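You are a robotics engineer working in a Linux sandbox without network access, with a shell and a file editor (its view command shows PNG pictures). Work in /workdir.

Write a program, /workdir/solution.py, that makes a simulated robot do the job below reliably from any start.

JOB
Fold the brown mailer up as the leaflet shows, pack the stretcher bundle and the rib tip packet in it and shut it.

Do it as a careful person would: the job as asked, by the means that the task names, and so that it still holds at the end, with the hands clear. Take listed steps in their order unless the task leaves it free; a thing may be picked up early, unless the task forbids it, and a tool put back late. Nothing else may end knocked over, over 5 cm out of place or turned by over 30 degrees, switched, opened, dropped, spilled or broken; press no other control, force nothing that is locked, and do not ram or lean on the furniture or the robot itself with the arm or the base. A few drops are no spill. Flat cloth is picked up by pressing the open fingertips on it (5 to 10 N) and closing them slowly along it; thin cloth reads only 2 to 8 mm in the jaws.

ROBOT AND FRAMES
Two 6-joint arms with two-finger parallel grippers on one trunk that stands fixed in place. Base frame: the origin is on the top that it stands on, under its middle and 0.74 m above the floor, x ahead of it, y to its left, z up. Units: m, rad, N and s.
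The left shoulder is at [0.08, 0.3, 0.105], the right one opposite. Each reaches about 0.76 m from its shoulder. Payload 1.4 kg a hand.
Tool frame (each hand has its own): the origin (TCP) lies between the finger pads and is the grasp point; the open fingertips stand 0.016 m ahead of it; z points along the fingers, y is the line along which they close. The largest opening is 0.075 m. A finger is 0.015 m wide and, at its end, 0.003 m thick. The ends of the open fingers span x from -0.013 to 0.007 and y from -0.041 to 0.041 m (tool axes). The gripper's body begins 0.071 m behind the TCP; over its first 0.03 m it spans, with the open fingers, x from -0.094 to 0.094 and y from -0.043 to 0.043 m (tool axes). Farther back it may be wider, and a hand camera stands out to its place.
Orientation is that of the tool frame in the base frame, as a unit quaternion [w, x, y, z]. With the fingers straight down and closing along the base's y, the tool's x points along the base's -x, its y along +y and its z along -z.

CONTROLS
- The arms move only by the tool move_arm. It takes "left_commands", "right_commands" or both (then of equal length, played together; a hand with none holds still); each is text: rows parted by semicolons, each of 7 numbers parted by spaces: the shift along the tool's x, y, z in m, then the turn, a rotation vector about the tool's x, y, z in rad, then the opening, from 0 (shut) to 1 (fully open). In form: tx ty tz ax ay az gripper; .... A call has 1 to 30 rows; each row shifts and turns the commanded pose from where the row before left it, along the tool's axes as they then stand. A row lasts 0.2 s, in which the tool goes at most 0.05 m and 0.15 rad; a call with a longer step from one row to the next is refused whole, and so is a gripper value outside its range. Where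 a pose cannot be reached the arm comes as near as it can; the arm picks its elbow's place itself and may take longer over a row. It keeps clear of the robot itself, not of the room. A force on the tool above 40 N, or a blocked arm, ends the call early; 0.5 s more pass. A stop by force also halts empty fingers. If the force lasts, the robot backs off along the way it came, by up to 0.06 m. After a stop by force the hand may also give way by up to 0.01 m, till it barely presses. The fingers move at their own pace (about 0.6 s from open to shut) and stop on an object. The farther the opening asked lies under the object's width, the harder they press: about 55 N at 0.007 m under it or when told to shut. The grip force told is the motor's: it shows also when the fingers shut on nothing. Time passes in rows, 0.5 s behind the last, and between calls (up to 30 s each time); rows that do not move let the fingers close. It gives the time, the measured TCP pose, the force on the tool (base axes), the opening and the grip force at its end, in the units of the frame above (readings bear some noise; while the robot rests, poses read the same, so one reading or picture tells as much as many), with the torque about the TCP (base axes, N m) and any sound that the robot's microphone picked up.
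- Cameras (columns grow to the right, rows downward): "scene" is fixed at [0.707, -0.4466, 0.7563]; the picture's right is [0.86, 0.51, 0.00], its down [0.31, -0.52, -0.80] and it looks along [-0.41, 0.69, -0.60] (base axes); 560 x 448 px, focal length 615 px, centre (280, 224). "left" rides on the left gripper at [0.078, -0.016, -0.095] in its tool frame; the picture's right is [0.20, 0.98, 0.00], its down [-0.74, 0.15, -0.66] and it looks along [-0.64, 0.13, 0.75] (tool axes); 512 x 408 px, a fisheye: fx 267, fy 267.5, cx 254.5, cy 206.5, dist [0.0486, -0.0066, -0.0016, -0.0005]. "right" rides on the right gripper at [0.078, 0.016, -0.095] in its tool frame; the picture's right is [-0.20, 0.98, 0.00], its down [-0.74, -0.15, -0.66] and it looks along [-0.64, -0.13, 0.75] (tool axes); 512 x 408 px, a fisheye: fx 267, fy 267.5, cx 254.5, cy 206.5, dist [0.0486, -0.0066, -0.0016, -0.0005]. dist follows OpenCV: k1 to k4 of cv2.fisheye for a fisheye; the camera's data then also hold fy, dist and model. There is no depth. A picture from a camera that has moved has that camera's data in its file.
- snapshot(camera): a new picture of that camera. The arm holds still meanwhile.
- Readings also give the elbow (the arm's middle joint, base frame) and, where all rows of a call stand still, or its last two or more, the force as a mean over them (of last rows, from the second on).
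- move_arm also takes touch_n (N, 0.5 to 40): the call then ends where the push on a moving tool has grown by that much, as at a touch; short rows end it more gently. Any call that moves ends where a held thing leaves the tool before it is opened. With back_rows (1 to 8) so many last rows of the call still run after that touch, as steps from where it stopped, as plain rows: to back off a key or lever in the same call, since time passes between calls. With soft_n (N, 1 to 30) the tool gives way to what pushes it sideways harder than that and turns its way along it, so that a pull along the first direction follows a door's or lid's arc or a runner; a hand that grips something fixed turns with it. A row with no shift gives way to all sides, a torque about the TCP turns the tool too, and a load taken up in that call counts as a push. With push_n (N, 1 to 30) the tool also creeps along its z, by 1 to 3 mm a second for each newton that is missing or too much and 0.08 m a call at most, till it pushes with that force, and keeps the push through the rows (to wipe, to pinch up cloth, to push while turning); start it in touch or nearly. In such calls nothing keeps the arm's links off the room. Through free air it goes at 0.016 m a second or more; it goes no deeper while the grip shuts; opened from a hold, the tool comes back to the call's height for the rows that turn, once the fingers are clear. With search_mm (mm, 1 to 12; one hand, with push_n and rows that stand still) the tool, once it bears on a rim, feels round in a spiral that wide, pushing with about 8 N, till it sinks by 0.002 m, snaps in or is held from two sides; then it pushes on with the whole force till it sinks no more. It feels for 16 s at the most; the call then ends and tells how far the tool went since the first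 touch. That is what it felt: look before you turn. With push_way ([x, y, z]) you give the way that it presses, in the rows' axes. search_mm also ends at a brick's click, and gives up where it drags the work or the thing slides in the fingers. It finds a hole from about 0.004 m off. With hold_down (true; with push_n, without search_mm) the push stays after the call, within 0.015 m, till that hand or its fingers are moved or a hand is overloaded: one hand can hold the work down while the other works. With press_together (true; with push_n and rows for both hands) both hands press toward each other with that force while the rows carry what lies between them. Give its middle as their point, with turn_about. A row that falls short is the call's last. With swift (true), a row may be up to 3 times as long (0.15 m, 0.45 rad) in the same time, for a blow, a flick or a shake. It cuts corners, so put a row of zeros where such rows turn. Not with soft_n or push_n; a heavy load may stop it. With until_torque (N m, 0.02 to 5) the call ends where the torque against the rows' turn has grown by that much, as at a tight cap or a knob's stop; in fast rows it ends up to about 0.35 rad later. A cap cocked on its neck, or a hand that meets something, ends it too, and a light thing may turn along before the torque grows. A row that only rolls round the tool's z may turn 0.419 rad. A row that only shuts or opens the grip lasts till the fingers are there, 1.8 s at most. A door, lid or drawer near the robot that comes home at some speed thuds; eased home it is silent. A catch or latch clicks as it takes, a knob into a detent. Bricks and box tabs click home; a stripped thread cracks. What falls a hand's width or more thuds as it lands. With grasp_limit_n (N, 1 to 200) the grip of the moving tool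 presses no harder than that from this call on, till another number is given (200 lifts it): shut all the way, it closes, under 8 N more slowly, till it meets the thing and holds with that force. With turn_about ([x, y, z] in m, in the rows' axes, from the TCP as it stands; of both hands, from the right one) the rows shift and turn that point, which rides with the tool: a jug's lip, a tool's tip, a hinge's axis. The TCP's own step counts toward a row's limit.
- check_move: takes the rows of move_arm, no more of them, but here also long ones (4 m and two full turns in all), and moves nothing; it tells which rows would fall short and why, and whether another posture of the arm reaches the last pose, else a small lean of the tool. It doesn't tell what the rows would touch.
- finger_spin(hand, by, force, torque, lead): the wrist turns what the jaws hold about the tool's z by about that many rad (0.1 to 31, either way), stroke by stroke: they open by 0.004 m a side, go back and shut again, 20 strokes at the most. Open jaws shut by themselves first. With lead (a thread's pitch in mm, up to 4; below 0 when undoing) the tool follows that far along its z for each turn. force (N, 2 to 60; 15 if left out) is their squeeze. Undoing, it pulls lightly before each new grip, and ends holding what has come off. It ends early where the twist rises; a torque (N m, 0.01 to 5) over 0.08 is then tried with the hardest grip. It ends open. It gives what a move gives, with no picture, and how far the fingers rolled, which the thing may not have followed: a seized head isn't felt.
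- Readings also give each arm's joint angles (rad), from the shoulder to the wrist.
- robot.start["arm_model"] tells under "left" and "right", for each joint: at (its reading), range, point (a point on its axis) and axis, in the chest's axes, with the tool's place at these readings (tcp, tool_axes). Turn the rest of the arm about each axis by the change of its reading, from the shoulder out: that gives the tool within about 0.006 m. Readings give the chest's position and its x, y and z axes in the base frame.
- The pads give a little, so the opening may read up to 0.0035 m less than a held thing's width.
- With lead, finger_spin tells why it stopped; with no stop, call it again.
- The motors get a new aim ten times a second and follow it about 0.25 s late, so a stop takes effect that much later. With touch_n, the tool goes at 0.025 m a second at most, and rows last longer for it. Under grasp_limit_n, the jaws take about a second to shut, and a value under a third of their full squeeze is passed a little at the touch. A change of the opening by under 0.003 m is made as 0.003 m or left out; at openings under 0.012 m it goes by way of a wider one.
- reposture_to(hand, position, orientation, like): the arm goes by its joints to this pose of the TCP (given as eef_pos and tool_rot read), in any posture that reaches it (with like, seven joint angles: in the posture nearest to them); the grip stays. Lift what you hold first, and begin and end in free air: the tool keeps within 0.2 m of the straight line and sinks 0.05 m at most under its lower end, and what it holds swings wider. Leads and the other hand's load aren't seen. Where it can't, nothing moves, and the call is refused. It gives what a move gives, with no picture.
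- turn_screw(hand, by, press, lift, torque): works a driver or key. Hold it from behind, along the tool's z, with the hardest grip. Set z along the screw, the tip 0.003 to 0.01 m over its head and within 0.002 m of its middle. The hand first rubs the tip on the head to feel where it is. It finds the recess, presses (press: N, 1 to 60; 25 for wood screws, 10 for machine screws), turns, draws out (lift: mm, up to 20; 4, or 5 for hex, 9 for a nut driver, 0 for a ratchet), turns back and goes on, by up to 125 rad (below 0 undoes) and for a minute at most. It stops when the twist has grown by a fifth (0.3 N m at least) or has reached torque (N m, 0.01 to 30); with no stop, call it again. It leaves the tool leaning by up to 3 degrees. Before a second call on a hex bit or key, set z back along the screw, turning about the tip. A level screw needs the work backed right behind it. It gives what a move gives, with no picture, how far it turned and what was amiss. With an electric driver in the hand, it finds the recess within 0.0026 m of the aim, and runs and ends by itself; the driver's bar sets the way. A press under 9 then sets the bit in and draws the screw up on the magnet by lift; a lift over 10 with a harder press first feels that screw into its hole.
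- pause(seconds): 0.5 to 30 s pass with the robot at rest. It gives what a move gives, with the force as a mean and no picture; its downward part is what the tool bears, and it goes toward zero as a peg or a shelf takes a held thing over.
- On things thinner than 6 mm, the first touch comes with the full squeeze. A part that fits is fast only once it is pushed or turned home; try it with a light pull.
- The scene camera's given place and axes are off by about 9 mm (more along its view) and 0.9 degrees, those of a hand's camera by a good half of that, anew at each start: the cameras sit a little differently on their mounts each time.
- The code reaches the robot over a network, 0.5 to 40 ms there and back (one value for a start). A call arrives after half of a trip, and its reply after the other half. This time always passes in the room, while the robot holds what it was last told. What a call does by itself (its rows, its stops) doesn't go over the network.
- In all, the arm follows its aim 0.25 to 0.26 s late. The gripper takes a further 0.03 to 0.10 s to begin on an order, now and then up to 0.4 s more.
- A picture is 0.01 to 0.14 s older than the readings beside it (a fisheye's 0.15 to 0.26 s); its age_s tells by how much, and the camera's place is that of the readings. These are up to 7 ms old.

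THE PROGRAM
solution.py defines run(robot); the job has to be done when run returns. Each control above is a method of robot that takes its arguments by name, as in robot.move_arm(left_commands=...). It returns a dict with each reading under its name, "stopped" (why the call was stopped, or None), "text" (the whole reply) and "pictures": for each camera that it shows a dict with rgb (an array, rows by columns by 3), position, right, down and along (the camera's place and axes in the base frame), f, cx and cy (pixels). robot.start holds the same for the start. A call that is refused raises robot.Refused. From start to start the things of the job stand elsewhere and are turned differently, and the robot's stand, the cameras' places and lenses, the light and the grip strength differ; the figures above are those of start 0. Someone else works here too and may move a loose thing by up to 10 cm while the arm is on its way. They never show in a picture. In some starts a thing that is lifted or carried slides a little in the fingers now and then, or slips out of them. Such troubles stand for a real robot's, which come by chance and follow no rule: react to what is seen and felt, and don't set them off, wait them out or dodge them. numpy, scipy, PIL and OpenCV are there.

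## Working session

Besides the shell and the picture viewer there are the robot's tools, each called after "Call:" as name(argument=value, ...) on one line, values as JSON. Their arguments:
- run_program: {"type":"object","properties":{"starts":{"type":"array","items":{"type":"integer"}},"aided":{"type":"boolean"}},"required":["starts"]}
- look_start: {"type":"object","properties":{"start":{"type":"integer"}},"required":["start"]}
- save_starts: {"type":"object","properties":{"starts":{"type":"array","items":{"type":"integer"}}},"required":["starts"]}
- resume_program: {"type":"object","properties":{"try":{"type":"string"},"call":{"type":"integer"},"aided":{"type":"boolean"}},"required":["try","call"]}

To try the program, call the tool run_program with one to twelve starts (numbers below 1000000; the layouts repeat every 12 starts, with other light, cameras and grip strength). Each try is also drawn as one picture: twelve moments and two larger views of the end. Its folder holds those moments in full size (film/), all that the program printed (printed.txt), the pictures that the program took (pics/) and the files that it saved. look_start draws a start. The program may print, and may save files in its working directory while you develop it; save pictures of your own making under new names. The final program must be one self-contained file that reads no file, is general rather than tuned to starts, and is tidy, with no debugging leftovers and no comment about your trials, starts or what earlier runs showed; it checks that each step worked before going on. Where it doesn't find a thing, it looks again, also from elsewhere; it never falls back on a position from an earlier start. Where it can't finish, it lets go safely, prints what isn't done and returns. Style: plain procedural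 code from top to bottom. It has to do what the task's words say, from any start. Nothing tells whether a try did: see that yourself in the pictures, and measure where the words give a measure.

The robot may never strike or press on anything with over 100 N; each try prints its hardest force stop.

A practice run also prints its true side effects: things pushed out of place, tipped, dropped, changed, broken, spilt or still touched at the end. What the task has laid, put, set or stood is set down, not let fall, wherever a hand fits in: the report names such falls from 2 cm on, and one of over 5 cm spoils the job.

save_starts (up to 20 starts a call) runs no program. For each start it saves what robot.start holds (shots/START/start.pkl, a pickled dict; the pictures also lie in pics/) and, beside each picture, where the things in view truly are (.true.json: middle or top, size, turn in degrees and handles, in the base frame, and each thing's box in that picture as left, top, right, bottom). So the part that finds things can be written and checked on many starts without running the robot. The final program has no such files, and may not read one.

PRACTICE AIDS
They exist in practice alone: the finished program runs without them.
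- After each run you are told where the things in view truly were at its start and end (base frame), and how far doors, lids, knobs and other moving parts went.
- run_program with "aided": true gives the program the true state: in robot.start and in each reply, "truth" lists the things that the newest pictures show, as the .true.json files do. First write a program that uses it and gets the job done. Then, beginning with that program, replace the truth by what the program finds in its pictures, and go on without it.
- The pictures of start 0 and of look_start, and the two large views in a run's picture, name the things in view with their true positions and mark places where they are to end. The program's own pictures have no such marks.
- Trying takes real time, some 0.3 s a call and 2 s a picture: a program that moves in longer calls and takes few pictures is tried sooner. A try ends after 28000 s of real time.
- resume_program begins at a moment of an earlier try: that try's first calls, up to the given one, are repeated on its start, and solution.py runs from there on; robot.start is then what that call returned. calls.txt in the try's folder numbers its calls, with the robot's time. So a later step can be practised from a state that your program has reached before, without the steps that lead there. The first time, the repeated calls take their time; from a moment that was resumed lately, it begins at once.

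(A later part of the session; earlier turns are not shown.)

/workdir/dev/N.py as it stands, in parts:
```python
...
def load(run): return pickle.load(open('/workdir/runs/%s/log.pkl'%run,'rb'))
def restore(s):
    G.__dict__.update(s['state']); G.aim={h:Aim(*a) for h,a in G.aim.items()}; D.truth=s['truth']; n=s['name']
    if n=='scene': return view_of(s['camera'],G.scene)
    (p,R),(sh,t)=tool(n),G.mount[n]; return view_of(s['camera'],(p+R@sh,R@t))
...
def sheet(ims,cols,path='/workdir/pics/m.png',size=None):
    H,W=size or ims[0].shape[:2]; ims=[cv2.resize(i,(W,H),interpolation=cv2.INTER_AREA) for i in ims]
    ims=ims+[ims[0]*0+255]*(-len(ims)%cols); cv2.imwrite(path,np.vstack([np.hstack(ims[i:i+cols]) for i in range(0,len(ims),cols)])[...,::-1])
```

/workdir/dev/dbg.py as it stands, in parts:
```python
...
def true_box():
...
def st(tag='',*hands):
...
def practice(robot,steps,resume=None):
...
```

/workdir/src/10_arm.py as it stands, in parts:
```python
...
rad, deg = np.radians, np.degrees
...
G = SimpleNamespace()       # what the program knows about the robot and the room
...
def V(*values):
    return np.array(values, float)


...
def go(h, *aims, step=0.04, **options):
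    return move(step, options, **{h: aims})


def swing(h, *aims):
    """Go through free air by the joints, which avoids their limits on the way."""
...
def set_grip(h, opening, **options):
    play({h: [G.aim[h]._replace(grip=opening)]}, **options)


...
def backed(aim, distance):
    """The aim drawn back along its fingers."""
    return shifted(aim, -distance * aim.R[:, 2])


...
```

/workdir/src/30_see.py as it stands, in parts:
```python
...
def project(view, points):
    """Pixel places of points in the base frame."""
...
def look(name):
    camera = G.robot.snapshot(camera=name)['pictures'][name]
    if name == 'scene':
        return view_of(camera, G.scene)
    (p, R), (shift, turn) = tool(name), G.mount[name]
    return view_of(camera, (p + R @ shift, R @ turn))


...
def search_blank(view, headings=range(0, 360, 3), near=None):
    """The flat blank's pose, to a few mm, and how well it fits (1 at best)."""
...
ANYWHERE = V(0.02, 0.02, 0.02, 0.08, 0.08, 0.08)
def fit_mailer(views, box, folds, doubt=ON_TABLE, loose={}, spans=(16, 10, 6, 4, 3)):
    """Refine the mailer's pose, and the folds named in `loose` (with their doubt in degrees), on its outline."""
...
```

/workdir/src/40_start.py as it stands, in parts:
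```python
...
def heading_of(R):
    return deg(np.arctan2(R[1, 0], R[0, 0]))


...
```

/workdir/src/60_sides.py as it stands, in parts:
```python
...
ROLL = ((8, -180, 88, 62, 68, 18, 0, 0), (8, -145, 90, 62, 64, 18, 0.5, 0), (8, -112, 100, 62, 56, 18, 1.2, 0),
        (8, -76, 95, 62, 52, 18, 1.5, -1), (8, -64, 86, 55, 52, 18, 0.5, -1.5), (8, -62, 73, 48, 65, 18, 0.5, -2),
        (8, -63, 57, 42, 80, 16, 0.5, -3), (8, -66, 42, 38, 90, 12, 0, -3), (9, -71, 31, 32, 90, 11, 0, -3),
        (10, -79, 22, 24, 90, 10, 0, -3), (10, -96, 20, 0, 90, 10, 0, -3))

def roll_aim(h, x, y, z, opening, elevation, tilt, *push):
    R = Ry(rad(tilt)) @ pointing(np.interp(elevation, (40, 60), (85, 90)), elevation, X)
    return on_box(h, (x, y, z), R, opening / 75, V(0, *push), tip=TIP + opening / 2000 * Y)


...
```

Call:
resume_program(try="035_start5", call=191, aided=true)

```text
start 5: the program ran to its end; ended at 415 s after 9 calls; force stops 0; side effects: spares box right back ear is still touched; picture: runs/037_start5/film.png
truly, at the start (base frame, m): brown mailer middle [0.166, 0.118, 0.002], turned 87.0 degrees; stretcher bundle middle [0.071, 0.634, 0.018], turned 77.0 degrees; brown mailer inside top [0.162, 0.118, 0.003], turned 87.0 degrees; rib tip packet middle [0.034, 0.496, 0.019], turned -12.0 degrees; brown mailer right front ear middle [0.258, 0.234, 0.002], turned to -0.0 degrees (shut 90.0, open 0.0); brown mailer right inner wall middle [0.178, 0.319, 0.002], turned to 0.0 degrees (shut 90.0, open 0.0); brown mailer right wall top middle [0.176, 0.285, 0.002], turned to 0.0 degrees (shut 90.0, open 0.0); brown mailer right outer wall middle [0.174, 0.25, 0.002], turned to -0.0 degrees (shut 90.0, open 0.0); brown mailer front wall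 middle [0.251, 0.113, 0.002], turned to 0.0 degrees (shut 90.0, open 0.0); brown mailer right back ear middle [0.09, 0.244, 0.002], turned to 0.0 degrees (shut 90.0, open 0.0); brown mailer left inner wall middle [0.154, -0.084, 0.002], turned to 0.0 degrees (shut 90.0, open 0.0); brown mailer left front ear middle [0.243, -0.008, 0.002], turned to -0.0 degrees (shut 90.0, open 0.0); brown mailer left wall top middle [0.156, -0.049, 0.002], turned to 0.0 degrees (shut 90.0, open 0.0); brown mailer back wall middle [0.081, 0.123, 0.002], turned to -0.0 degrees (shut 90.0, open 0.0); brown mailer left outer wall middle [0.158, -0.015, 0.002], turned to -0.0 degrees (shut 90.0, open 0.0); brown mailer right lid wing middle [0.004, 0.24, 0.002], turned to 0.0 degrees (shut 90.0, open 0.0)
truly, at the end (base frame, m): brown mailer middle [0.273, 0.024, 0.002], turned 64.0 degrees; stretcher bundle middle [0.071, 0.634, 0.018], turned 77.0 degrees; brown mailer inside top [0.269, 0.026, 0.003], turned 64.0 degrees; rib tip packet middle [0.034, 0.496, 0.019], turned -12.0 degrees; brown mailer right back ear middle [0.275, 0.158, 0.031], turned to -0.5 degrees (shut 90.0, open 0.0); brown mailer left wall top middle [0.226, -0.073, 0.067], turned to 44.4 degrees (shut 90.0, open 0.0); brown mailer left inner wall middle [0.239, -0.046, 0.057], turned to 77.8 degrees (shut 90.0, open 0.0); brown mailer right lid wing middle [0.264, 0.154, 0.117], turned to -1.3 degrees (shut 90.0, open 0.0); brown mailer left outer wall middle [0.227, -0.071, 0.033], turned to 81.6 degrees (shut 90.0, open 0.0); brown mailer left front ear middle [0.261, -0.08, 0.035], turned to 87.7 degrees (shut 90.0, open 0.0); brown mailer right outer wall middle [0.331, 0.143, 0.002], turned to 0.7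 degrees (shut 90.0, open 0.0); brown mailer left lid wing middle [0.165, -0.049, 0.117], turned to 0.5 degrees (shut 90.0, open 0.0); brown mailer left back ear middle [0.2, -0.05, 0.034], turned to 88.1 degrees (shut 90.0, open 0.0); brown mailer right wall top middle [0.347, 0.174, 0.002], turned to 1.1 degrees (shut 90.0, open 0.0); brown mailer right inner wall middle [0.362, 0.205, 0.004], turned to 1.2 degrees (shut 90.0, open 0.0); brown mailer right front ear middle [0.381, 0.106, 0.031], turned to -6.2 degrees (shut 90.0, open 0.0)
truly, parts that move: brown mailer right front ear turns from 90 (shut) to 0 (open) degrees: -0 at the start, -6.2 to -0 on the way, -6.2 at the end; brown mailer right inner wall turns from 90 (shut) to 0 (open) degrees: 0 at the start, 0 to 1.2 on the way, 1.2 at the end; brown mailer right wall top turns from 90 (shut) to 0 (open) degrees: 0 at the start, 0 to 1.1 on the way, 1.1 at the end; brown mailer right outer wall turns from 90 (shut) to 0 (open) degrees: -0 at the start, -0 to 0.7 on the way, 0.7 at the end; brown mailer front wall turns from 90 (shut) to 0 (open) degrees: 0 at the start, 0 to 82 on the way, 82 at the end; brown mailer right back ear turns from 90 (shut) to 0 (open) degrees: 0 at the start, -0.6 to 0 on the way, -0.5 at the end; brown mailer left inner wall turns from 90 (shut) to 0 (open) degrees: 0 at the start, 0 to 109.2 on the way, 77.8 at the end; brown mailer left front ear turns from 90 (shut) to 0 (open) degrees: -0 at the start, -0 to 89.5 on the way, 87.7 at the end
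193 over box 262,27,0 th -26 |fw=82? bw=85? Lfe=-6 Rfe=90 Rbe=90 Row=90 Rwt=70 Riw=108 | r tip [  7 -90  83] err [0 2 1] 0deg w0.0
194 touch box 262,27,0 th -26 |fw=82 bw=85? Lfe=-6? Rfe=90 Rbe=90 Row=90 Rwt=70 Riw=108 | r tip [  7 -90  67] err [0 2 3] 1deg w0.0
195 push 10 box 262,27,0 th -26 |fw=82 bw=85? Lfe=-6? Rfe=90 Rbe=90 Row=90 Rwt=70 Riw=109 | r tip [  8 -91  65] err [1 1 0] 0deg w0.0
[2.3, 2.0, 10.4] 
196 push 20 box 262,27,0 th -26 |fw=82 bw=85? Lfe=-6? Rfe=90 Rbe=90 Row=90 Rwt=70 Riw=109 | r tip [  8 -92  64] err [ 1  1 -1] 0deg w0.0
[-0.8, -0.9, 18.0] 
197 push 26 box 262,27,0 th -26 |fw=82 bw=85? Lfe=-6? Rfe=90 Rbe=90 Row=90 Rwt=70 Riw=109 | r tip [  8 -92  62] err [ 1  0 -3] 0deg w0.0
[-0.2, -0.7, 21.9] 
198 push 32 box 262,27,0 th -26 |fw=82 bw=85? Lfe=-6? Rfe=90 Rbe=90 Row=90 Rwt=70 Riw=109 | r tip [  7 -94  59] err [ 1 -2 -6] 1deg w0.0
[0.1, -0.1, 26.8] 
200 off box 262,27,0 th -26 |fw=82? bw=85? Lfe=-6 Rfe=88 Rbe=88 Row=82 Rwt=44 Riw=78 | r tip [  8 -95  86] err [ 1 -3 -6] 1deg w0.0
200 == press done box 262,27,0 th -26 |fw=82? bw=85? Lfe=-6 Rfe=88 Rbe=88 Row=82 Rwt=44 Riw=78
```

```bash
cd /workdir && cat > dev/x1.py <<'E'
def push():
    h=G.first
    for lim in (9,7,5):
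        set_grip(h,0,grasp_limit_n=lim); st('light %d'%lim,h); print(G.reply[h+'_gripper_force'])
        for f in (12,22,0):
            go(h, roll_aim(h,10,-96,24,0,90,10,0,-f), step=0.01); st('push %d'%f,h); print(G.reply[h+'_gripper_force'],G.reply[h+'_contact_force'],'CLICK' if 'click' in G.reply['text'] else '')
    set_grip(h,0.5); st('opened',h); look('right')
def run(robot): practice(robot,[push],'035_start5/s182')
E
dev/mk dev/x1.py
```

```text
(no output)
```

Call:
resume_program(try="035_start5", call=182, aided=true)

```text
start 5: the program ran to its end; ended at 411 s after 14 calls; force stops 0; side effects: spares box right back ear is still touched; spares box left inner is still touched; picture: runs/038_start5/film.png
truly, at the start (base frame, m): brown mailer middle [0.166, 0.118, 0.002], turned 87.0 degrees; stretcher bundle middle [0.071, 0.634, 0.018], turned 77.0 degrees; brown mailer inside top [0.162, 0.118, 0.003], turned 87.0 degrees; rib tip packet middle [0.034, 0.496, 0.019], turned -12.0 degrees; brown mailer right front ear middle [0.258, 0.234, 0.002], turned to -0.0 degrees (shut 90.0, open 0.0); brown mailer right inner wall middle [0.178, 0.319, 0.002], turned to 0.0 degrees (shut 90.0, open 0.0); brown mailer right wall top middle [0.176, 0.285, 0.002], turned to 0.0 degrees (shut 90.0, open 0.0); brown mailer right outer wall middle [0.174, 0.25, 0.002], turned to -0.0 degrees (shut 90.0, open 0.0); brown mailer front wall middle [0.251, 0.113, 0.002], turned to 0.0 degrees (shut 90.0, open 0.0); brown mailer right back ear middle [0.09, 0.244, 0.002], turned to 0.0 degrees (shut 90.0, open 0.0); brown mailer left inner wall middle [0.154, -0.084, 0.002], turned to 0.0 degrees (shut 90.0, open 0.0); brown mailer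 left front ear middle [0.243, -0.008, 0.002], turned to -0.0 degrees (shut 90.0, open 0.0); brown mailer left wall top middle [0.156, -0.049, 0.002], turned to 0.0 degrees (shut 90.0, open 0.0); brown mailer back wall middle [0.081, 0.123, 0.002], turned to -0.0 degrees (shut 90.0, open 0.0); brown mailer left outer wall middle [0.158, -0.015, 0.002], turned to -0.0 degrees (shut 90.0, open 0.0); brown mailer right lid wing middle [0.004, 0.24, 0.002], turned to 0.0 degrees (shut 90.0, open 0.0)
truly, at the end (base frame, m): brown mailer middle [0.273, 0.024, 0.002], turned 64.0 degrees; stretcher bundle middle [0.071, 0.634, 0.018], turned 77.0 degrees; brown mailer inside top [0.269, 0.026, 0.003], turned 64.0 degrees; rib tip packet middle [0.034, 0.496, 0.019], turned -12.0 degrees; brown mailer left outer wall middle [0.228, -0.067, 0.033], turned to 88.6 degrees (shut 90.0, open 0.0); brown mailer left inner wall middle [0.236, -0.051, 0.039], turned to 95.2 degrees (shut 90.0, open 0.0); brown mailer right back ear middle [0.275, 0.158, 0.031], turned to -0.6 degrees (shut 90.0, open 0.0); brown mailer left front ear middle [0.261, -0.079, 0.035], turned to 89.2 degrees (shut 90.0, open 0.0); brown mailer left wall top middle [0.229, -0.065, 0.066], turned to 62.6 degrees (shut 90.0, open 0.0); brown mailer left back ear middle [0.2, -0.049, 0.034], turned to 89.3 degrees (shut 90.0, open 0.0); brown mailer right lid wing middle [0.264, 0.154, 0.117], turned to -1.3 degrees (shut 90.0, open 0.0); brown mailer right outer wall middle [0.331, 0.143, 0.002], turned to 0.7 degrees (shut 90.0, open 0.0); brown mailer right wall top middle [0.347, 0.174, 0.002], turned to 1.1 degrees (shut 90.0, open 0.0); brown mailer right inner wall middle [0.362, 0.205, 0.004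], turned to 1.2 degrees (shut 90.0, open 0.0); brown mailer front wall middle [0.325, -0.002, 0.032], turned to 81.7 degrees (shut 90.0, open 0.0); brown mailer left lid wing middle [0.165, -0.048, 0.117], turned to 0.5 degrees (shut 90.0, open 0.0)
truly, parts that move: brown mailer right front ear turns from 90 (shut) to 0 (open) degrees: -0 at the start, -6.2 to -0 on the way, -6.2 at the end; brown mailer right inner wall turns from 90 (shut) to 0 (open) degrees: 0 at the start, 0 to 1.2 on the way, 1.2 at the end; brown mailer right wall top turns from 90 (shut) to 0 (open) degrees: 0 at the start, 0 to 1.1 on the way, 1.1 at the end; brown mailer right outer wall turns from 90 (shut) to 0 (open) degrees: -0 at the start, -0 to 0.7 on the way, 0.7 at the end; brown mailer front wall turns from 90 (shut) to 0 (open) degrees: 0 at the start, 0 to 81.8 on the way, 81.7 at the end; brown mailer right back ear turns from 90 (shut) to 0 (open) degrees: 0 at the start, -1.1 to 0 on the way, -0.6 at the end; brown mailer left inner wall turns from 90 (shut) to 0 (open) degrees: 0 at the start, 0 to 111.9 on the way, 95.2 at the end; brown mailer left front ear turns from 90 (shut) to 0 (open) degrees: -0 at the start, -0 to 92.9 on the way, 89.2 at the end
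183 light 9 box 261,27,0 th -26 |fw=82 bw=85 Lfe=-6? Rfe=90 Rbe=90 Row=90 Rwt=29? Riw=112 | r tip [  8 -97  30] err [-2 -1  3] 1deg w9.1
11.0
184 push 12 box 261,27,0 th -26 |fw=82 bw=85 Lfe=-6? Rfe=90 Rbe=90 Row=90 Rwt=29? Riw=112 | r tip [  8 -97  28] err [-2 -1  2] 0deg w9.1
10.9 [1.1, -1.4, 13.3] 
185 push 22 box 262,27,0 th -26 |fw=82 bw=85 Lfe=-6? Rfe=90 Rbe=90 Row=90 Rwt=29? Riw=109 | r tip [  8 -98  25] err [-1 -2 -1] 0deg w9.1
10.6 [-1.3, 0.0, 21.1] 
186 push 0 box 262,27,0 th -26 |fw=82 bw=85 Lfe=-6? Rfe=90 Rbe=90 Row=90 Rwt=29? Riw=109 | r tip [  7 -97  27] err [-2 -1  1] 1deg w9.1
10.9 [1.6, 1.2, 1.0] 
187 light 7 box 262,27,0 th -26 |fw=82 bw=85 Lfe=-6? Rfe=90 Rbe=90 Row=90 Rwt=29? Riw=109 | r tip [  7 -97  27] err [-2 -1  1] 1deg w9.1
10.6
188 push 12 box 262,27,0 th -26 |fw=82 bw=85 Lfe=-6? Rfe=90 Rbe=90 Row=90 Rwt=29? Riw=109 | r tip [  8 -98  26] err [-1 -2 -1] 0deg w9.1
10.9 [-1.3, 0.1, 11.6] 
189 push 22 box 262,27,0 th -26 |fw=82 bw=85 Lfe=-6? Rfe=90 Rbe=90 Row=90 Rwt=29? Riw=109 | r tip [  7 -98  25] err [-2 -2 -2] 0deg w9.5
6.3 [-3.4, -2.1, 20.2] 
190 push 0 box 262,27,0 th -26 |fw=82 bw=85 Lfe=-6? Rfe=90 Rbe=90 Row=90 Rwt=29? Riw=109 | r tip [  7 -98  27] err [-2 -2  1] 1deg w9.1
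5.9 [-2.9, -2.6, -1.3] 
191 light 5 box 262,27,0 th -26 |fw=82 bw=85 Lfe=-6? Rfe=90 Rbe=90 Row=90 Rwt=29? Riw=109 | r tip [  7 -98  27] err [-2 -2  1] 0deg w9.1
5.2
192 push 12 box 262,27,0 th -26 |fw=82 bw=85 Lfe=-6? Rfe=90 Rbe=90 Row=90 Rwt=29? Riw=109 | r tip [  9 -98  25] err [ 0 -2 -1] 0deg w9.1
6.1 [-0.2, 1.3, 11.0] 
193 push 22 box 262,27,0 th -26 |fw=82 bw=85 Lfe=-6? Rfe=90 Rbe=90 Row=90 Rwt=29? Riw=109 | r tip [  9 -98  24] err [ 0 -2 -2] 0deg w9.1
6.1 [-1.9, 0.7, 18.7] 
194 push 0 box 262,27,0 th -26 |fw=82 bw=85 Lfe=-6? Rfe=90 Rbe=90 Row=90 Rwt=29? Riw=110 | r tip [  7 -98  27] err [-2 -1  0] 0deg w9.1
5.7 [-1.9, -2.6, -1.5] 
195 opened box 262,27,0 th -26 |fw=82 bw=85 Lfe=-6? Rfe=89 Rbe=89 Row=89 Rwt=29? Riw=95 | r tip [  7 -96  27] err [-2  0  1] 0deg w37.4
196 == push done box 262,27,0 th -26 |fw=82 bw=85? Lfe=-6? Rfe=89 Rbe=89 Row=89 Rwt=63 Riw=95
```

```bash
cd /workdir && python3 - <<'E'
s=open('src/60_sides.py').read()
a=s.index("        (8, -63, 57, 42, 80, 16"); b=s.index("def roll_aim")
s=s[:a]+"""        (6, -63, 57, 42, 80, 16, 0.5, -3), (3, -67, 44, 37, 90, 12, 0, -3), (1, -73, 37, 30, 90, 11, 0, -3),
        (0, -81, 34, 22, 90, 10, 0, -3), (0, -96, 36, 0, 90, 10, 0, 0))


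"""+s[b:]
open('src/60_sides.py','w').write(s)
E
cat > dev/x1.py <<'E'
def close():
    h=G.first
    way = [roll_aim(h, *point) for point in ROLL]
    swing(h, backed(way[0], 0.03))
    go(h, *way[:4], step=0.015)
    go(h, *way[4:-1], step=0.01); st('roll',h)
    go(h, way[-1], step=0.01); set_grip(h,0); st('hard',h); print(G.reply[h+'_gripper_force'])
def push():
    h=G.first
    for lim in (8,):
        set_grip(h,0,grasp_limit_n=lim); st('light %d'%lim,h); print(G.reply[h+'_gripper_force'])
        for f in (8,14,20,26,0):
            go(h, roll_aim(h,0,-96,36,0,90,10,0,-f), step=0.01); st('push %d'%f,h); print(G.reply[h+'_gripper_force'],G.reply[h+'_contact_force'],'CLICK' if 'click' in G.reply['text'] else '')
    set_grip(h,0.5); st('opened',h); look('right')
def run(robot): practice(robot,[close,push],'032_start5/s177')
E
dev/mk dev/x1.py
```

```text
(no output)
```

Call:
resume_program(try="032_start5", call=177, aided=true)

```text
start 5: the program ran to its end; ended at 406 s after 13 calls; force stops 0; side effects: spares box flap is still touched; spares box right back ear is still touched; spares box left inner is still touched; picture: runs/039_start5/film.png
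truly, at the start (base frame, m): brown mailer middle [0.166, 0.118, 0.002], turned 87.0 degrees; stretcher bundle middle [0.071, 0.634, 0.018], turned 77.0 degrees; brown mailer inside top [0.162, 0.118, 0.003], turned 87.0 degrees; rib tip packet middle [0.034, 0.496, 0.019], turned -12.0 degrees; brown mailer right front ear middle [0.258, 0.234, 0.002], turned to -0.0 degrees (shut 90.0, open 0.0); brown mailer right inner wall middle [0.178, 0.319, 0.002], turned to 0.0 degrees (shut 90.0, open 0.0); brown mailer right wall top middle [0.176, 0.285, 0.002], turned to 0.0 degrees (shut 90.0, open 0.0); brown mailer right outer wall middle [0.174, 0.25, 0.002], turned to -0.0 degrees (shut 90.0, open 0.0); brown mailer front wall middle [0.251, 0.113, 0.002], turned to 0.0 degrees (shut 90.0, open 0.0); brown mailer right back ear middle [0.09, 0.244, 0.002], turned to 0.0 degrees (shut 90.0, open 0.0); brown mailer left inner wall middle [0.154, -0.084, 0.002], turned to 0.0 degrees (shut 90.0, open 0.0); brown mailer left front ear middle [0.243, -0.008, 0.002], turned to -0.0 degrees (shut 90.0, open 0.0); brown mailer left wall top middle [0.156, -0.049, 0.002], turned to 0.0 degrees (shut 90.0, open 0.0); brown mailer back wall middle [0.081, 0.123, 0.002], turned to -0.0 degrees (shut 90.0, open 0.0); brown mailer left outer wall middle [0.158, -0.015, 0.002], turned to -0.0 degrees (shut 90.0, open 0.0); brown mailer right lid wing middle [0.004, 0.24, 0.002], turned to 0.0 degrees (shut 90.0, open 0.0)
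truly, at the end (base frame, m): brown mailer middle [0.27, 0.024, 0.002], turned 62.0 degrees; stretcher bundle middle [0.071, 0.634, 0.018], turned 77.0 degrees; brown mailer inside top [0.267, 0.026, 0.003], turned 62.0 degrees; rib tip packet middle [0.034, 0.496, 0.019], turned -12.0 degrees; brown mailer left wall top middle [0.224, -0.064, 0.066], turned to 62.3 degrees (shut 90.0, open 0.0); brown mailer right back ear middle [0.275, 0.158, 0.031], turned to -2.0 degrees (shut 90.0, open 0.0); brown mailer left inner wall middle [0.233, -0.047, 0.042], turned to 86.7 degrees (shut 90.0, open 0.0); brown mailer left outer wall middle [0.223, -0.066, 0.033], turned to 87.9 degrees (shut 90.0, open 0.0); brown mailer left front ear middle [0.256, -0.079, 0.035], turned to 89.0 degrees (shut 90.0, open 0.0); brown mailer left back ear middle [0.195, -0.047, 0.034], turned to 89.2 degrees (shut 90.0, open 0.0); brown mailer right lid wing middle [0.263, 0.155, 0.116], turned to -1.3 degrees (shut 90.0, open 0.0); brown mailer right outer wall middle [0.332, 0.142, 0.002], turned to 0.7 degrees (shut 90.0, open 0.0); brown mailer right wall top middle [0.348, 0.173, 0.002], turned to 1.1 degrees (shut 90.0, open 0.0); brown mailer left lid wing middle [0.159, -0.045, 0.117], turned to 0.5 degrees (shut 90.0, open 0.0); brown mailer right inner wall middle [0.364, 0.203, 0.004], turned to 1.2 degrees (shut 90.0, open 0.0); brown mailer front wall middle [0.322, -0.003, 0.032], turned to 81.4 degrees (shut 90.0, open 0.0)
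truly, parts that move: brown mailer right front ear turns from 90 (shut) to 0 (open) degrees: -0 at the start, -6.2 to -0 on the way, -6.2 at the end; brown mailer right inner wall turns from 90 (shut) to 0 (open) degrees: 0 at the start, 0 to 1.2 on the way, 1.2 at the end; brown mailer right wall top turns from 90 (shut) to 0 (open) degrees: 0 at the start, 0 to 1.1 on the way, 1.1 at the end; brown mailer right outer wall turns from 90 (shut) to 0 (open) degrees: -0 at the start, -0 to 0.7 on the way, 0.7 at the end; brown mailer front wall turns from 90 (shut) to 0 (open) degrees: 0 at the start, 0 to 81.5 on the way, 81.4 at the end; brown mailer right back ear turns from 90 (shut) to 0 (open) degrees: 0 at the start, -2 to 0 on the way, -2 at the end; brown mailer left inner wall turns from 90 (shut) to 0 (open) degrees: 0 at the start, 0 to 103.9 on the way, 86.7 at the end; brown mailer left front ear turns from 90 (shut) to 0 (open) degrees: -0 at the start, -0 to 94.1 on the way, 89 at the end
180 roll box 259,27,0 th -27 |fw=81 bw=85 Lfe=-6? Lbe=-2 Rfe=94 Rbe=92 Row=90 Rwt=29? Riw=75 | r tip [  5 -90  41] err [1 1 5] 1deg w21.7
182 hard box 259,27,0 th -27 |fw=81 bw=85 Lfe=-6? Lbe=-2 Rfe=92 Rbe=93 Row=91 Rwt=29? Riw=102 | r tip [  4 -94  42] err [1 1 4] 0deg w10.9
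50.5
182 == close done box 259,27,0 th -27 |fw=81 bw=85 Lfe=-6? Lbe=-2 Rfe=92 Rbe=93 Row=91 Rwt=29? Riw=102
183 light 8 box 259,27,0 th -27 |fw=81 bw=85 Lfe=-6? Lbe=-2 Rfe=92 Rbe=92 Row=90 Rwt=29? Riw=103 | r tip [  4 -94  42] err [1 0 4] 0deg w11.5
11.6
184 push 8 box 259,27,0 th -28 |fw=81 bw=85 Lfe=-6? Lbe=-2 Rfe=92 Rbe=92 Row=90 Rwt=29? Riw=103 | r tip [  6 -95  41] err [1 0 2] 0deg w11.5
11.0 [2.3, 0.9, 10.5] 
185 push 14 box 259,27,0 th -28 |fw=82 bw=85 Lfe=-6? Lbe=-2 Rfe=92 Rbe=92 Row=90 Rwt=29? Riw=103 | r tip [  7 -95  40] err [ 2 -1  1] 0deg w11.5
11.2 [1.0, 0.1, 16.0] 
186 push 20 box 259,27,0 th -28 |fw=82 bw=85 Lfe=-6? Lbe=-2 Rfe=92 Rbe=92 Row=90 Rwt=29? Riw=103 | r tip [  6 -95  39] err [ 1 -1  1] 0deg w11.5
11.2 [-0.5, -1.4, 19.1] 
187 push 26 box 259,27,0 th -28 |fw=82 bw=85 Lfe=-6? Lbe=-2 Rfe=92 Rbe=92 Row=90 Rwt=29? Riw=103 | r tip [  7 -96  31] err [ 2 -1 -7] 1deg w12.9
10.4 [0.4, -1.2, 19.2] 
188 push 0 box 259,27,0 th -28 |fw=82 bw=85 Lfe=-6? Lbe=-2 Rfe=92 Rbe=92 Row=90 Rwt=29? Riw=104 | r tip [  5 -95  34] err [ 0  0 -4] 1deg w12.3
8.2 [2.4, -2.0, -3.3] 
189 opened box 259,27,0 th -28 |fw=81 bw=85 Lfe=-6? Lbe=-2 Rfe=89 Rbe=89 Row=88 Rwt=29? Riw=87 | r tip [  5 -94  36] err [ 0  1 -2] 0deg w37.4
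190 == push done box 259,27,0 th -28 |fw=81 bw=85? Lfe=-6? Lbe=-2 Rfe=89 Rbe=89 Row=88 Rwt=62 Riw=87
```

```bash
cd /workdir && python3 - <<'E'
s=open('src/60_sides.py').read()
a=s.index("        (6, -63, 57, 42, 80, 16"); b=s.index("def roll_aim")
s=s[:a]+"""        (4, -62, 55, 43, 80, 16, 0.5, -3), (-2, -62, 38, 42, 90, 12, 0, -2), (-6, -66, 27, 38, 90, 10, 0, -1),
        (-8, -81, 26, 22, 90, 10, 0, 0), (-8, -96, 27, 0, 90, 10, 0, 0))


"""+s[b:]
open('src/60_sides.py','w').write(s)
E
cat > dev/x1.py <<'E'
def close():
    h=G.first
    way = [roll_aim(h, *point) for point in ROLL]
    swing(h, backed(way[0], 0.03))
    go(h, *way[:4], step=0.015)
    go(h, *way[4:-2], step=0.01); st('roll',h)
    go(h, *way[-2:], step=0.01); set_grip(h,0); st('hard',h); print(G.reply[h+'_gripper_force'])
def push():
    h=G.first
    for lim in (8,):
        set_grip(h,0,grasp_limit_n=lim); st('light %d'%lim,h); print(G.reply[h+'_gripper_force'])
        for f in (14,20,26,31,0):
            go(h, roll_aim(h,-8,-96,27,0,90,10,0,-f), step=0.01); st('push %d'%f,h); print(G.reply[h+'_gripper_force'],G.reply[h+'_contact_force'],'CLICK' if 'click' in G.reply['text'] else '')
    set_grip(h,0.5); st('opened',h); look('right')
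def run(robot): practice(robot,[close,push],'032_start5/s177')
E
dev/mk dev/x1.py
```

```text
(no output)
```

Call:
resume_program(try="032_start5", call=177, aided=true)

```text
start 5: the program ran to its end; ended at 406 s after 13 calls; force stops 0; side effects: spares box lid is still touched; spares box right back ear is still touched; spares box left inner is still touched; picture: runs/040_start5/film.png
truly, at the start (base frame, m): brown mailer middle [0.166, 0.118, 0.002], turned 87.0 degrees; stretcher bundle middle [0.071, 0.634, 0.018], turned 77.0 degrees; brown mailer inside top [0.162, 0.118, 0.003], turned 87.0 degrees; rib tip packet middle [0.034, 0.496, 0.019], turned -12.0 degrees; brown mailer right front ear middle [0.258, 0.234, 0.002], turned to -0.0 degrees (shut 90.0, open 0.0); brown mailer right inner wall middle [0.178, 0.319, 0.002], turned to 0.0 degrees (shut 90.0, open 0.0); brown mailer right wall top middle [0.176, 0.285, 0.002], turned to 0.0 degrees (shut 90.0, open 0.0); brown mailer right outer wall middle [0.174, 0.25, 0.002], turned to -0.0 degrees (shut 90.0, open 0.0); brown mailer front wall middle [0.251, 0.113, 0.002], turned to 0.0 degrees (shut 90.0, open 0.0); brown mailer right back ear middle [0.09, 0.244, 0.002], turned to 0.0 degrees (shut 90.0, open 0.0); brown mailer left inner wall middle [0.154, -0.084, 0.002], turned to 0.0 degrees (shut 90.0, open 0.0); brown mailer left front ear middle [0.243, -0.008, 0.002], turned to -0.0 degrees (shut 90.0, open 0.0); brown mailer left wall top middle [0.156, -0.049, 0.002], turned to 0.0 degrees (shut 90.0, open 0.0); brown mailer back wall middle [0.081, 0.123, 0.002], turned to -0.0 degrees (shut 90.0, open 0.0); brown mailer left outer wall middle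 [0.158, -0.015, 0.002], turned to -0.0 degrees (shut 90.0, open 0.0); brown mailer right lid wing middle [0.004, 0.24, 0.002], turned to 0.0 degrees (shut 90.0, open 0.0)
truly, at the end (base frame, m): brown mailer middle [0.267, 0.024, 0.002], turned 61.0 degrees; stretcher bundle middle [0.071, 0.634, 0.018], turned 77.0 degrees; brown mailer inside top [0.264, 0.026, 0.003], turned 61.0 degrees; rib tip packet middle [0.034, 0.496, 0.019], turned -12.0 degrees; brown mailer left outer wall middle [0.218, -0.064, 0.033], turned to 88.6 degrees (shut 90.0, open 0.0); brown mailer left inner wall middle [0.226, -0.049, 0.039], turned to 95.6 degrees (shut 90.0, open 0.0); brown mailer right back ear middle [0.275, 0.159, 0.031], turned to -3.3 degrees (shut 90.0, open 0.0); brown mailer left wall top middle [0.219, -0.062, 0.066], turned to 62.3 degrees (shut 90.0, open 0.0); brown mailer left front ear middle [0.25, -0.078, 0.035], turned to 89.2 degrees (shut 90.0, open 0.0); brown mailer left back ear middle [0.191, -0.045, 0.034], turned to 89.3 degrees (shut 90.0, open 0.0); brown mailer right lid wing middle [0.262, 0.156, 0.116], turned to -1.3 degrees (shut 90.0, open 0.0); brown mailer right outer wall middle [0.332, 0.14, 0.002], turned to 0.7 degrees (shut 90.0, open 0.0); brown mailer right wall top middle [0.349, 0.171, 0.002], turned to 1.1 degrees (shut 90.0, open 0.0); brown mailer right inner wall middle [0.365, 0.2, 0.004], turned to 1.2 degrees (shut 90.0, open 0.0); brown mailer front wall middle [0.318, -0.004, 0.032], turned to 81.7 degrees (shut 90.0, open 0.0); brown mailer left lid wing middle [0.153, -0.041, 0.116], turned to 0.5 degrees (shut 90.0, open 0.0)
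truly, parts that move: brown mailer right front ear turns from 90 (shut) to 0 (open) degrees: -0 at the start, -6.2 to -0 on the way, -6.2 at the end; brown mailer right inner wall turns from 90 (shut) to 0 (open) degrees: 0 at the start, 0 to 1.2 on the way, 1.2 at the end; brown mailer right wall top turns from 90 (shut) to 0 (open) degrees: 0 at the start, 0 to 1.1 on the way, 1.1 at the end; brown mailer right outer wall turns from 90 (shut) to 0 (open) degrees: -0 at the start, -0 to 0.7 on the way, 0.7 at the end; brown mailer front wall turns from 90 (shut) to 0 (open) degrees: 0 at the start, 0 to 81.8 on the way, 81.7 at the end; brown mailer right back ear turns from 90 (shut) to 0 (open) degrees: 0 at the start, -3.5 to 0 on the way, -3.3 at the end; brown mailer left inner wall turns from 90 (shut) to 0 (open) degrees: 0 at the start, 0 to 112.4 on the way, 95.6 at the end; brown mailer left front ear turns from 90 (shut) to 0 (open) degrees: -0 at the start, -0 to 94.8 on the way, 89.2 at the end
180 roll box 256,27,0 th -29 |fw=81 bw=85 Lfe=-6? Lbe=-4 Rfe=95 Rbe=90 Row=90 Rwt=29? Riw=59 | r tip [  4 -82  36] err [1 0 7] 1deg w37.8
182 hard box 257,27,0 th -29 |fw=81 bw=85 Lfe=-6? Lbe=-3 Rfe=90 Rbe=90 Row=90 Rwt=29? Riw=112 | r tip [  4 -96  34] err [ 4 -2  5] 1deg w8.8
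51.9
182 == close done box 257,27,0 th -29 |fw=81 bw=85 Lfe=-6? Lbe=-3 Rfe=90 Rbe=90 Row=90 Rwt=29? Riw=112
183 light 8 box 257,27,0 th -29 |fw=82 bw=85 Lfe=-6? Lbe=-3 Rfe=90 Rbe=90 Row=90 Rwt=29? Riw=112 | r tip [  3 -96  34] err [ 3 -2  5] 1deg w9.1
11.2
184 push 14 box 257,27,0 th -29 |fw=82 bw=84 Lfe=-6? Lbe=-3 Rfe=90 Rbe=90 Row=90 Rwt=29? Riw=112 | r tip [  4 -97  31] err [ 4 -3  2] 1deg w9.1
11.4 [4.5, 1.4, 16.8] 
185 push 20 box 257,27,0 th -29 |fw=82 bw=84 Lfe=-6? Lbe=-3 Rfe=90 Rbe=90 Row=90 Rwt=29? Riw=110 | r tip [  4 -98  27] err [ 3 -3 -2] 2deg w9.5
10.2 [0.0, -0.1, 17.3] 
186 push 26 box 257,27,0 th -29 |fw=82 bw=84 Lfe=-6? Lbe=-3 Rfe=90 Rbe=90 Row=90 Rwt=29? Riw=110 | r tip [  4 -98  22] err [ 4 -4 -8] 2deg w9.5
7.5 [-0.9, -1.6, 19.7] 
187 push 31 box 257,27,0 th -29 |fw=82 bw=84 Lfe=-6? Lbe=-3 Rfe=90 Rbe=90 Row=90 Rwt=29? Riw=110 | r tip [  4 -98  21] err [ 4 -4 -9] 2deg w9.5
7.8 [-1.8, -1.0, 24.1] 
188 push 0 box 257,27,0 th -29 |fw=82 bw=84 Lfe=-6? Lbe=-3 Rfe=90 Rbe=90 Row=90 Rwt=29? Riw=110 | r tip [  3 -98  24] err [ 3 -3 -5] 2deg w9.5
8.4 [0.9, -2.5, 0.0] 
189 opened box 256,27,0 th -29 |fw=82 bw=84 Lfe=-6? Lbe=-3 Rfe=89 Rbe=89 Row=89 Rwt=29? Riw=96 | r tip [  3 -95  26] err [ 2 -1 -4] 1deg w37.4
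190 == push done box 256,27,0 th -29 |fw=82 bw=84? Lfe=-6? Lbe=-3 Rfe=89 Rbe=89 Row=89 Rwt=62 Riw=96
```

```bash
cd /workdir && cat > dev/x1.py <<'E'
def push():
    h=G.first
    for w in (9.6,):
        go(h, roll_aim(h,-4,-96,30,0,90,10,0,-8), step=0.01)
        set_grip(h,w/75); st('eased %.1f'%w,h); print(G.reply[h+'_gripper_force'])
        for f in (14,20,0):
            go(h, roll_aim(h,-4,-96,27,0,90,10,0,-f)._replace(grip=None), step=0.01); st('push %d'%f,h); print(G.reply[h+'_gripper_force'],G.reply[h+'_contact_force'],'CLICK' if 'click' in G.reply['text'] else '')
    set_grip(h,0.5); st('opened',h); look('right')
def run(robot): practice(robot,[push],'040_start5/s182')
E
dev/mk dev/x1.py
```

```text
(no output)
```

Call:
resume_program(try="040_start5", call=182, aided=true)

```text
start 5: the program ran to its end; ended at 405 s after 7 calls; force stops 0; side effects: spares box lid is still touched; spares box right back ear is still touched; spares box left inner is still touched; picture: runs/041_start5/film.png
truly, at the start (base frame, m): brown mailer middle [0.166, 0.118, 0.002], turned 87.0 degrees; stretcher bundle middle [0.071, 0.634, 0.018], turned 77.0 degrees; brown mailer inside top [0.162, 0.118, 0.003], turned 87.0 degrees; rib tip packet middle [0.034, 0.496, 0.019], turned -12.0 degrees; brown mailer right front ear middle [0.258, 0.234, 0.002], turned to -0.0 degrees (shut 90.0, open 0.0); brown mailer right inner wall middle [0.178, 0.319, 0.002], turned to 0.0 degrees (shut 90.0, open 0.0); brown mailer right wall top middle [0.176, 0.285, 0.002], turned to 0.0 degrees (shut 90.0, open 0.0); brown mailer right outer wall middle [0.174, 0.25, 0.002], turned to -0.0 degrees (shut 90.0, open 0.0); brown mailer front wall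 middle [0.251, 0.113, 0.002], turned to 0.0 degrees (shut 90.0, open 0.0); brown mailer right back ear middle [0.09, 0.244, 0.002], turned to 0.0 degrees (shut 90.0, open 0.0); brown mailer left inner wall middle [0.154, -0.084, 0.002], turned to 0.0 degrees (shut 90.0, open 0.0); brown mailer left front ear middle [0.243, -0.008, 0.002], turned to -0.0 degrees (shut 90.0, open 0.0); brown mailer left wall top middle [0.156, -0.049, 0.002], turned to 0.0 degrees (shut 90.0, open 0.0); brown mailer back wall middle [0.081, 0.123, 0.002], turned to -0.0 degrees (shut 90.0, open 0.0); brown mailer left outer wall middle [0.158, -0.015, 0.002], turned to -0.0 degrees (shut 90.0, open 0.0); brown mailer right lid wing middle [0.004, 0.24, 0.002], turned to 0.0 degrees (shut 90.0, open 0.0)
truly, at the end (base frame, m): brown mailer middle [0.268, 0.024, 0.002], turned 61.0 degrees; stretcher bundle middle [0.071, 0.634, 0.018], turned 77.0 degrees; brown mailer inside top [0.265, 0.026, 0.003], turned 61.0 degrees; rib tip packet middle [0.034, 0.496, 0.019], turned -12.0 degrees; brown mailer left outer wall middle [0.22, -0.065, 0.033], turned to 88.7 degrees (shut 90.0, open 0.0); brown mailer left inner wall middle [0.228, -0.05, 0.039], turned to 97.1 degrees (shut 90.0, open 0.0); brown mailer right back ear middle [0.275, 0.159, 0.031], turned to -2.7 degrees (shut 90.0, open 0.0); brown mailer left front ear middle [0.252, -0.078, 0.035], turned to 89.2 degrees (shut 90.0, open 0.0); brown mailer left wall top middle [0.221, -0.063, 0.066], turned to 62.3 degrees (shut 90.0, open 0.0); brown mailer left back ear middle [0.192, -0.046, 0.034], turned to 89.3 degrees (shut 90.0, open 0.0); brown mailer right lid wing middle [0.263, 0.156, 0.116], turned to -1.3 degrees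 (shut 90.0, open 0.0); brown mailer right outer wall middle [0.332, 0.141, 0.002], turned to 0.7 degrees (shut 90.0, open 0.0); brown mailer right wall top middle [0.348, 0.171, 0.002], turned to 1.1 degrees (shut 90.0, open 0.0); brown mailer right inner wall middle [0.365, 0.201, 0.004], turned to 1.2 degrees (shut 90.0, open 0.0); brown mailer front wall middle [0.32, -0.004, 0.032], turned to 81.5 degrees (shut 90.0, open 0.0); brown mailer left lid wing middle [0.155, -0.043, 0.116], turned to 0.5 degrees (shut 90.0, open 0.0)
truly, parts that move: brown mailer right front ear turns from 90 (shut) to 0 (open) degrees: -0 at the start, -6.2 to -0 on the way, -6.2 at the end; brown mailer right inner wall turns from 90 (shut) to 0 (open) degrees: 0 at the start, 0 to 1.2 on the way, 1.2 at the end; brown mailer right wall top turns from 90 (shut) to 0 (open) degrees: 0 at the start, 0 to 1.1 on the way, 1.1 at the end; brown mailer right outer wall turns from 90 (shut) to 0 (open) degrees: -0 at the start, -0 to 0.7 on the way, 0.7 at the end; brown mailer front wall turns from 90 (shut) to 0 (open) degrees: 0 at the start, 0 to 81.6 on the way, 81.5 at the end; brown mailer right back ear turns from 90 (shut) to 0 (open) degrees: 0 at the start, -3.5 to 0 on the way, -2.7 at the end; brown mailer left inner wall turns from 90 (shut) to 0 (open) degrees: 0 at the start, 0 to 112.7 on the way, 97.1 at the end; brown mailer left front ear turns from 90 (shut) to 0 (open) degrees: -0 at the start, -0 to 94.8 on the way, 89.2 at the end
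184 eased 9.6 box 258,27,0 th -28 |fw=82 bw=84 Lfe=-6? Lbe=-3 Rfe=90 Rbe=90 Row=90 Rwt=29? Riw=113 | r tip [  5 -97  28] err [ 3 -2 -5] 2deg w9.8
2.2
185 push 14 box 258,27,0 th -28 |fw=82 bw=84 Lfe=-6? Lbe=-3 Rfe=90 Rbe=90 Row=90 Rwt=29? Riw=112 | r tip [  7 -98  23] err [ 5 -3 -6] 2deg w9.8
2.4 [-1.1, 0.5, 10.9] 
186 push 20 box 258,27,0 th -28 |fw=82 bw=84 Lfe=-6? Lbe=-3 Rfe=90 Rbe=90 Row=90 Rwt=29? Riw=112 | r tip [  6 -98  23] err [ 4 -3 -7] 2deg w9.8
2.4 [-1.6, -0.7, 13.7] 
187 push 0 box 258,27,0 th -28 |fw=82 bw=84 Lfe=-6? Lbe=-3 Rfe=90 Rbe=90 Row=90 Rwt=29? Riw=112 | r tip [  5 -98  25] err [ 3 -3 -5] 1deg w9.8
1.8 [0.8, -1.1, 0.0] 
188 opened box 257,27,0 th -29 |fw=82 bw=84 Lfe=-6? Lbe=-3 Rfe=89 Rbe=89 Row=89 Rwt=29? Riw=97 | r tip [  7 -96  25] err [ 3 -2 -4] 1deg w37.8
189 == push done box 257,27,0 th -29 |fw=82 bw=84? Lfe=-6? Lbe=-3 Rfe=89 Rbe=89 Row=89 Rwt=62 Riw=97
```

```bash
cd /workdir && cat > dev/w1.py <<'E'
from N import *
L=load('021_start5')['shots']
ims=[]
for s in L:
    if s['name']!='scene' and s['tag']=='calibrate':
        v=restore(s); c,B=true_box()
        G.scene=None
        try:
            guess=search_blank(v,heading_of(B)+np.arange(-9,10,3),c)[0]
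            f=fit_mailer([v],guess,{},ANYWHERE,spans=(30,24,16,10,6,4,3,3))
        except Exception as e: print(e); continue
        c,B=f.box
        for sg in (1,-1):
            d=np.linalg.norm(v.p-(c+B@V(0,sg*0.095,0)))
            x,y=np.meshgrid(np.arange(-60,60,0.25),sg*np.arange(80,110,0.25))
            P=np.stack([x,y,0*x+3],-1)/1000@B.T+c
            im=cv2.remap(v.camera['rgb'],*np.moveaxis(project(v,P).astype(np.float32),-1,0),cv2.INTER_CUBIC)
            x,y=np.meshgrid(np.arange(-60,60,0.25),sg*np.arange(215,245,0.25))
            P=np.stack([x,y,0*x+3],-1)/1000@B.T+c
            im2=cv2.remap(v.camera['rgb'],*np.moveaxis(project(v,P).astype(np.float32),-1,0),cv2.INTER_CUBIC)
            im=np.hstack([im,im2]); 
            for k in range(0,120,20): im[k,:12]=255; im[k,480:492]=255
            ims.append((d,im,(B.T@(v.p-c)*1000).round(),sg))
ims.sort(key=lambda a:a[0])
print([(round(a[0],3),a[2],a[3]) for a in ims[:7]])
sheet([a[1] for a in ims[:7]],1)
E
cd dev && python3 w1.py
```

```text
[(np.float64(0.182), array([ 15., -10., 161.]), -1), (np.float64(0.193), array([ 15., -10., 161.]), 1), (np.float64(0.2), array([159., -71., 119.]), -1), (np.float64(0.21), array([ 43., -41., 198.]), -1), (np.float64(0.216), array([ 34.,  40., 207.]), 1), (np.float64(0.22), array([  86., -236.,  146.]), -1), (np.float64(0.225), array([ 45., -56., 217.]), -1)]
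```

View /workdir/pics/m.png

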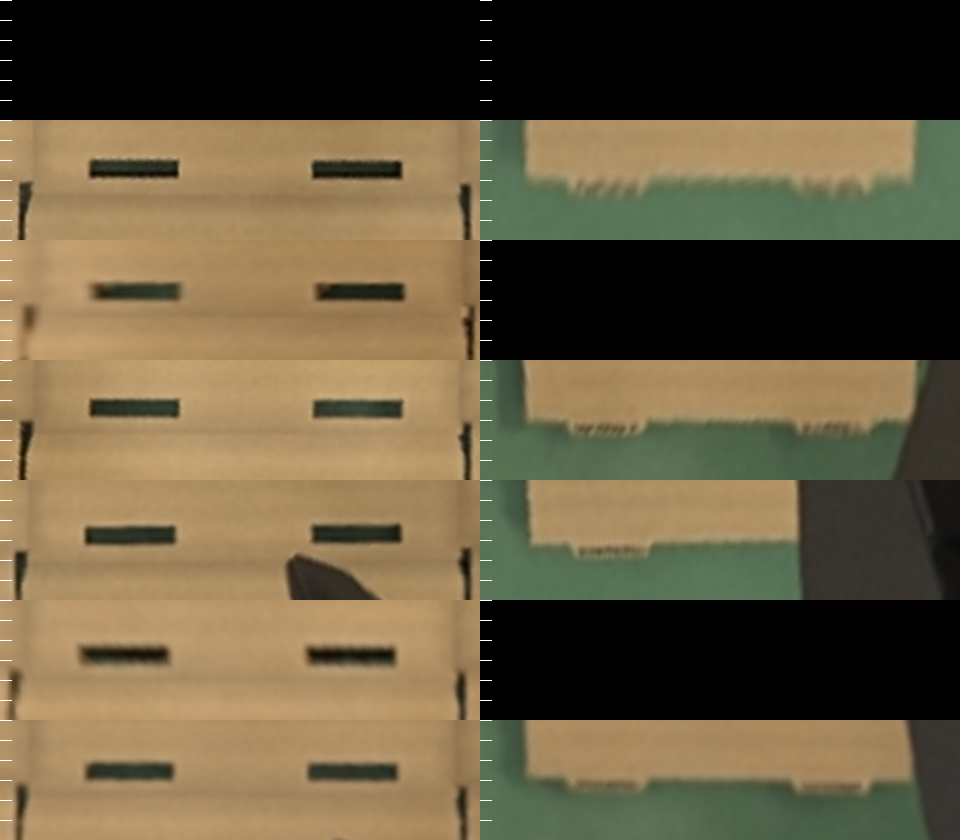

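```bash
cd /workdir
cat > dev/x1.py <<'E'
def push():
    h=G.first
    go(h, roll_aim(h,2,-96,33,0,90,10,0,0), step=0.01)
    set_grip(h,12.5/75); st('eased',h)
    def at(z,lean,f=0): return roll_aim(h,2,-89-(67-z)*rad(lean),z,12.5,90+lean,10,0,-f)
    go(h,at(40,0),step=0.01); st('up',h)
    for z,lean in ((36,1),(33,2),(30,3.5),(27,5),(24,6.5),(21,8)):
        go(h, at(z,lean,5), step=0.004); st('z %d lean %d'%(z,lean),h); print(G.reply[h+'_gripper_force'],G.reply[h+'_contact_force'],'CLICK' if 'click' in G.reply['text'] else '')
    set_grip(h,0.5); st('opened',h); look('right')
def run(robot): practice(robot,[push],'040_start5/s182')
E
dev/mk dev/x1.py
```

```text
(no output)
```

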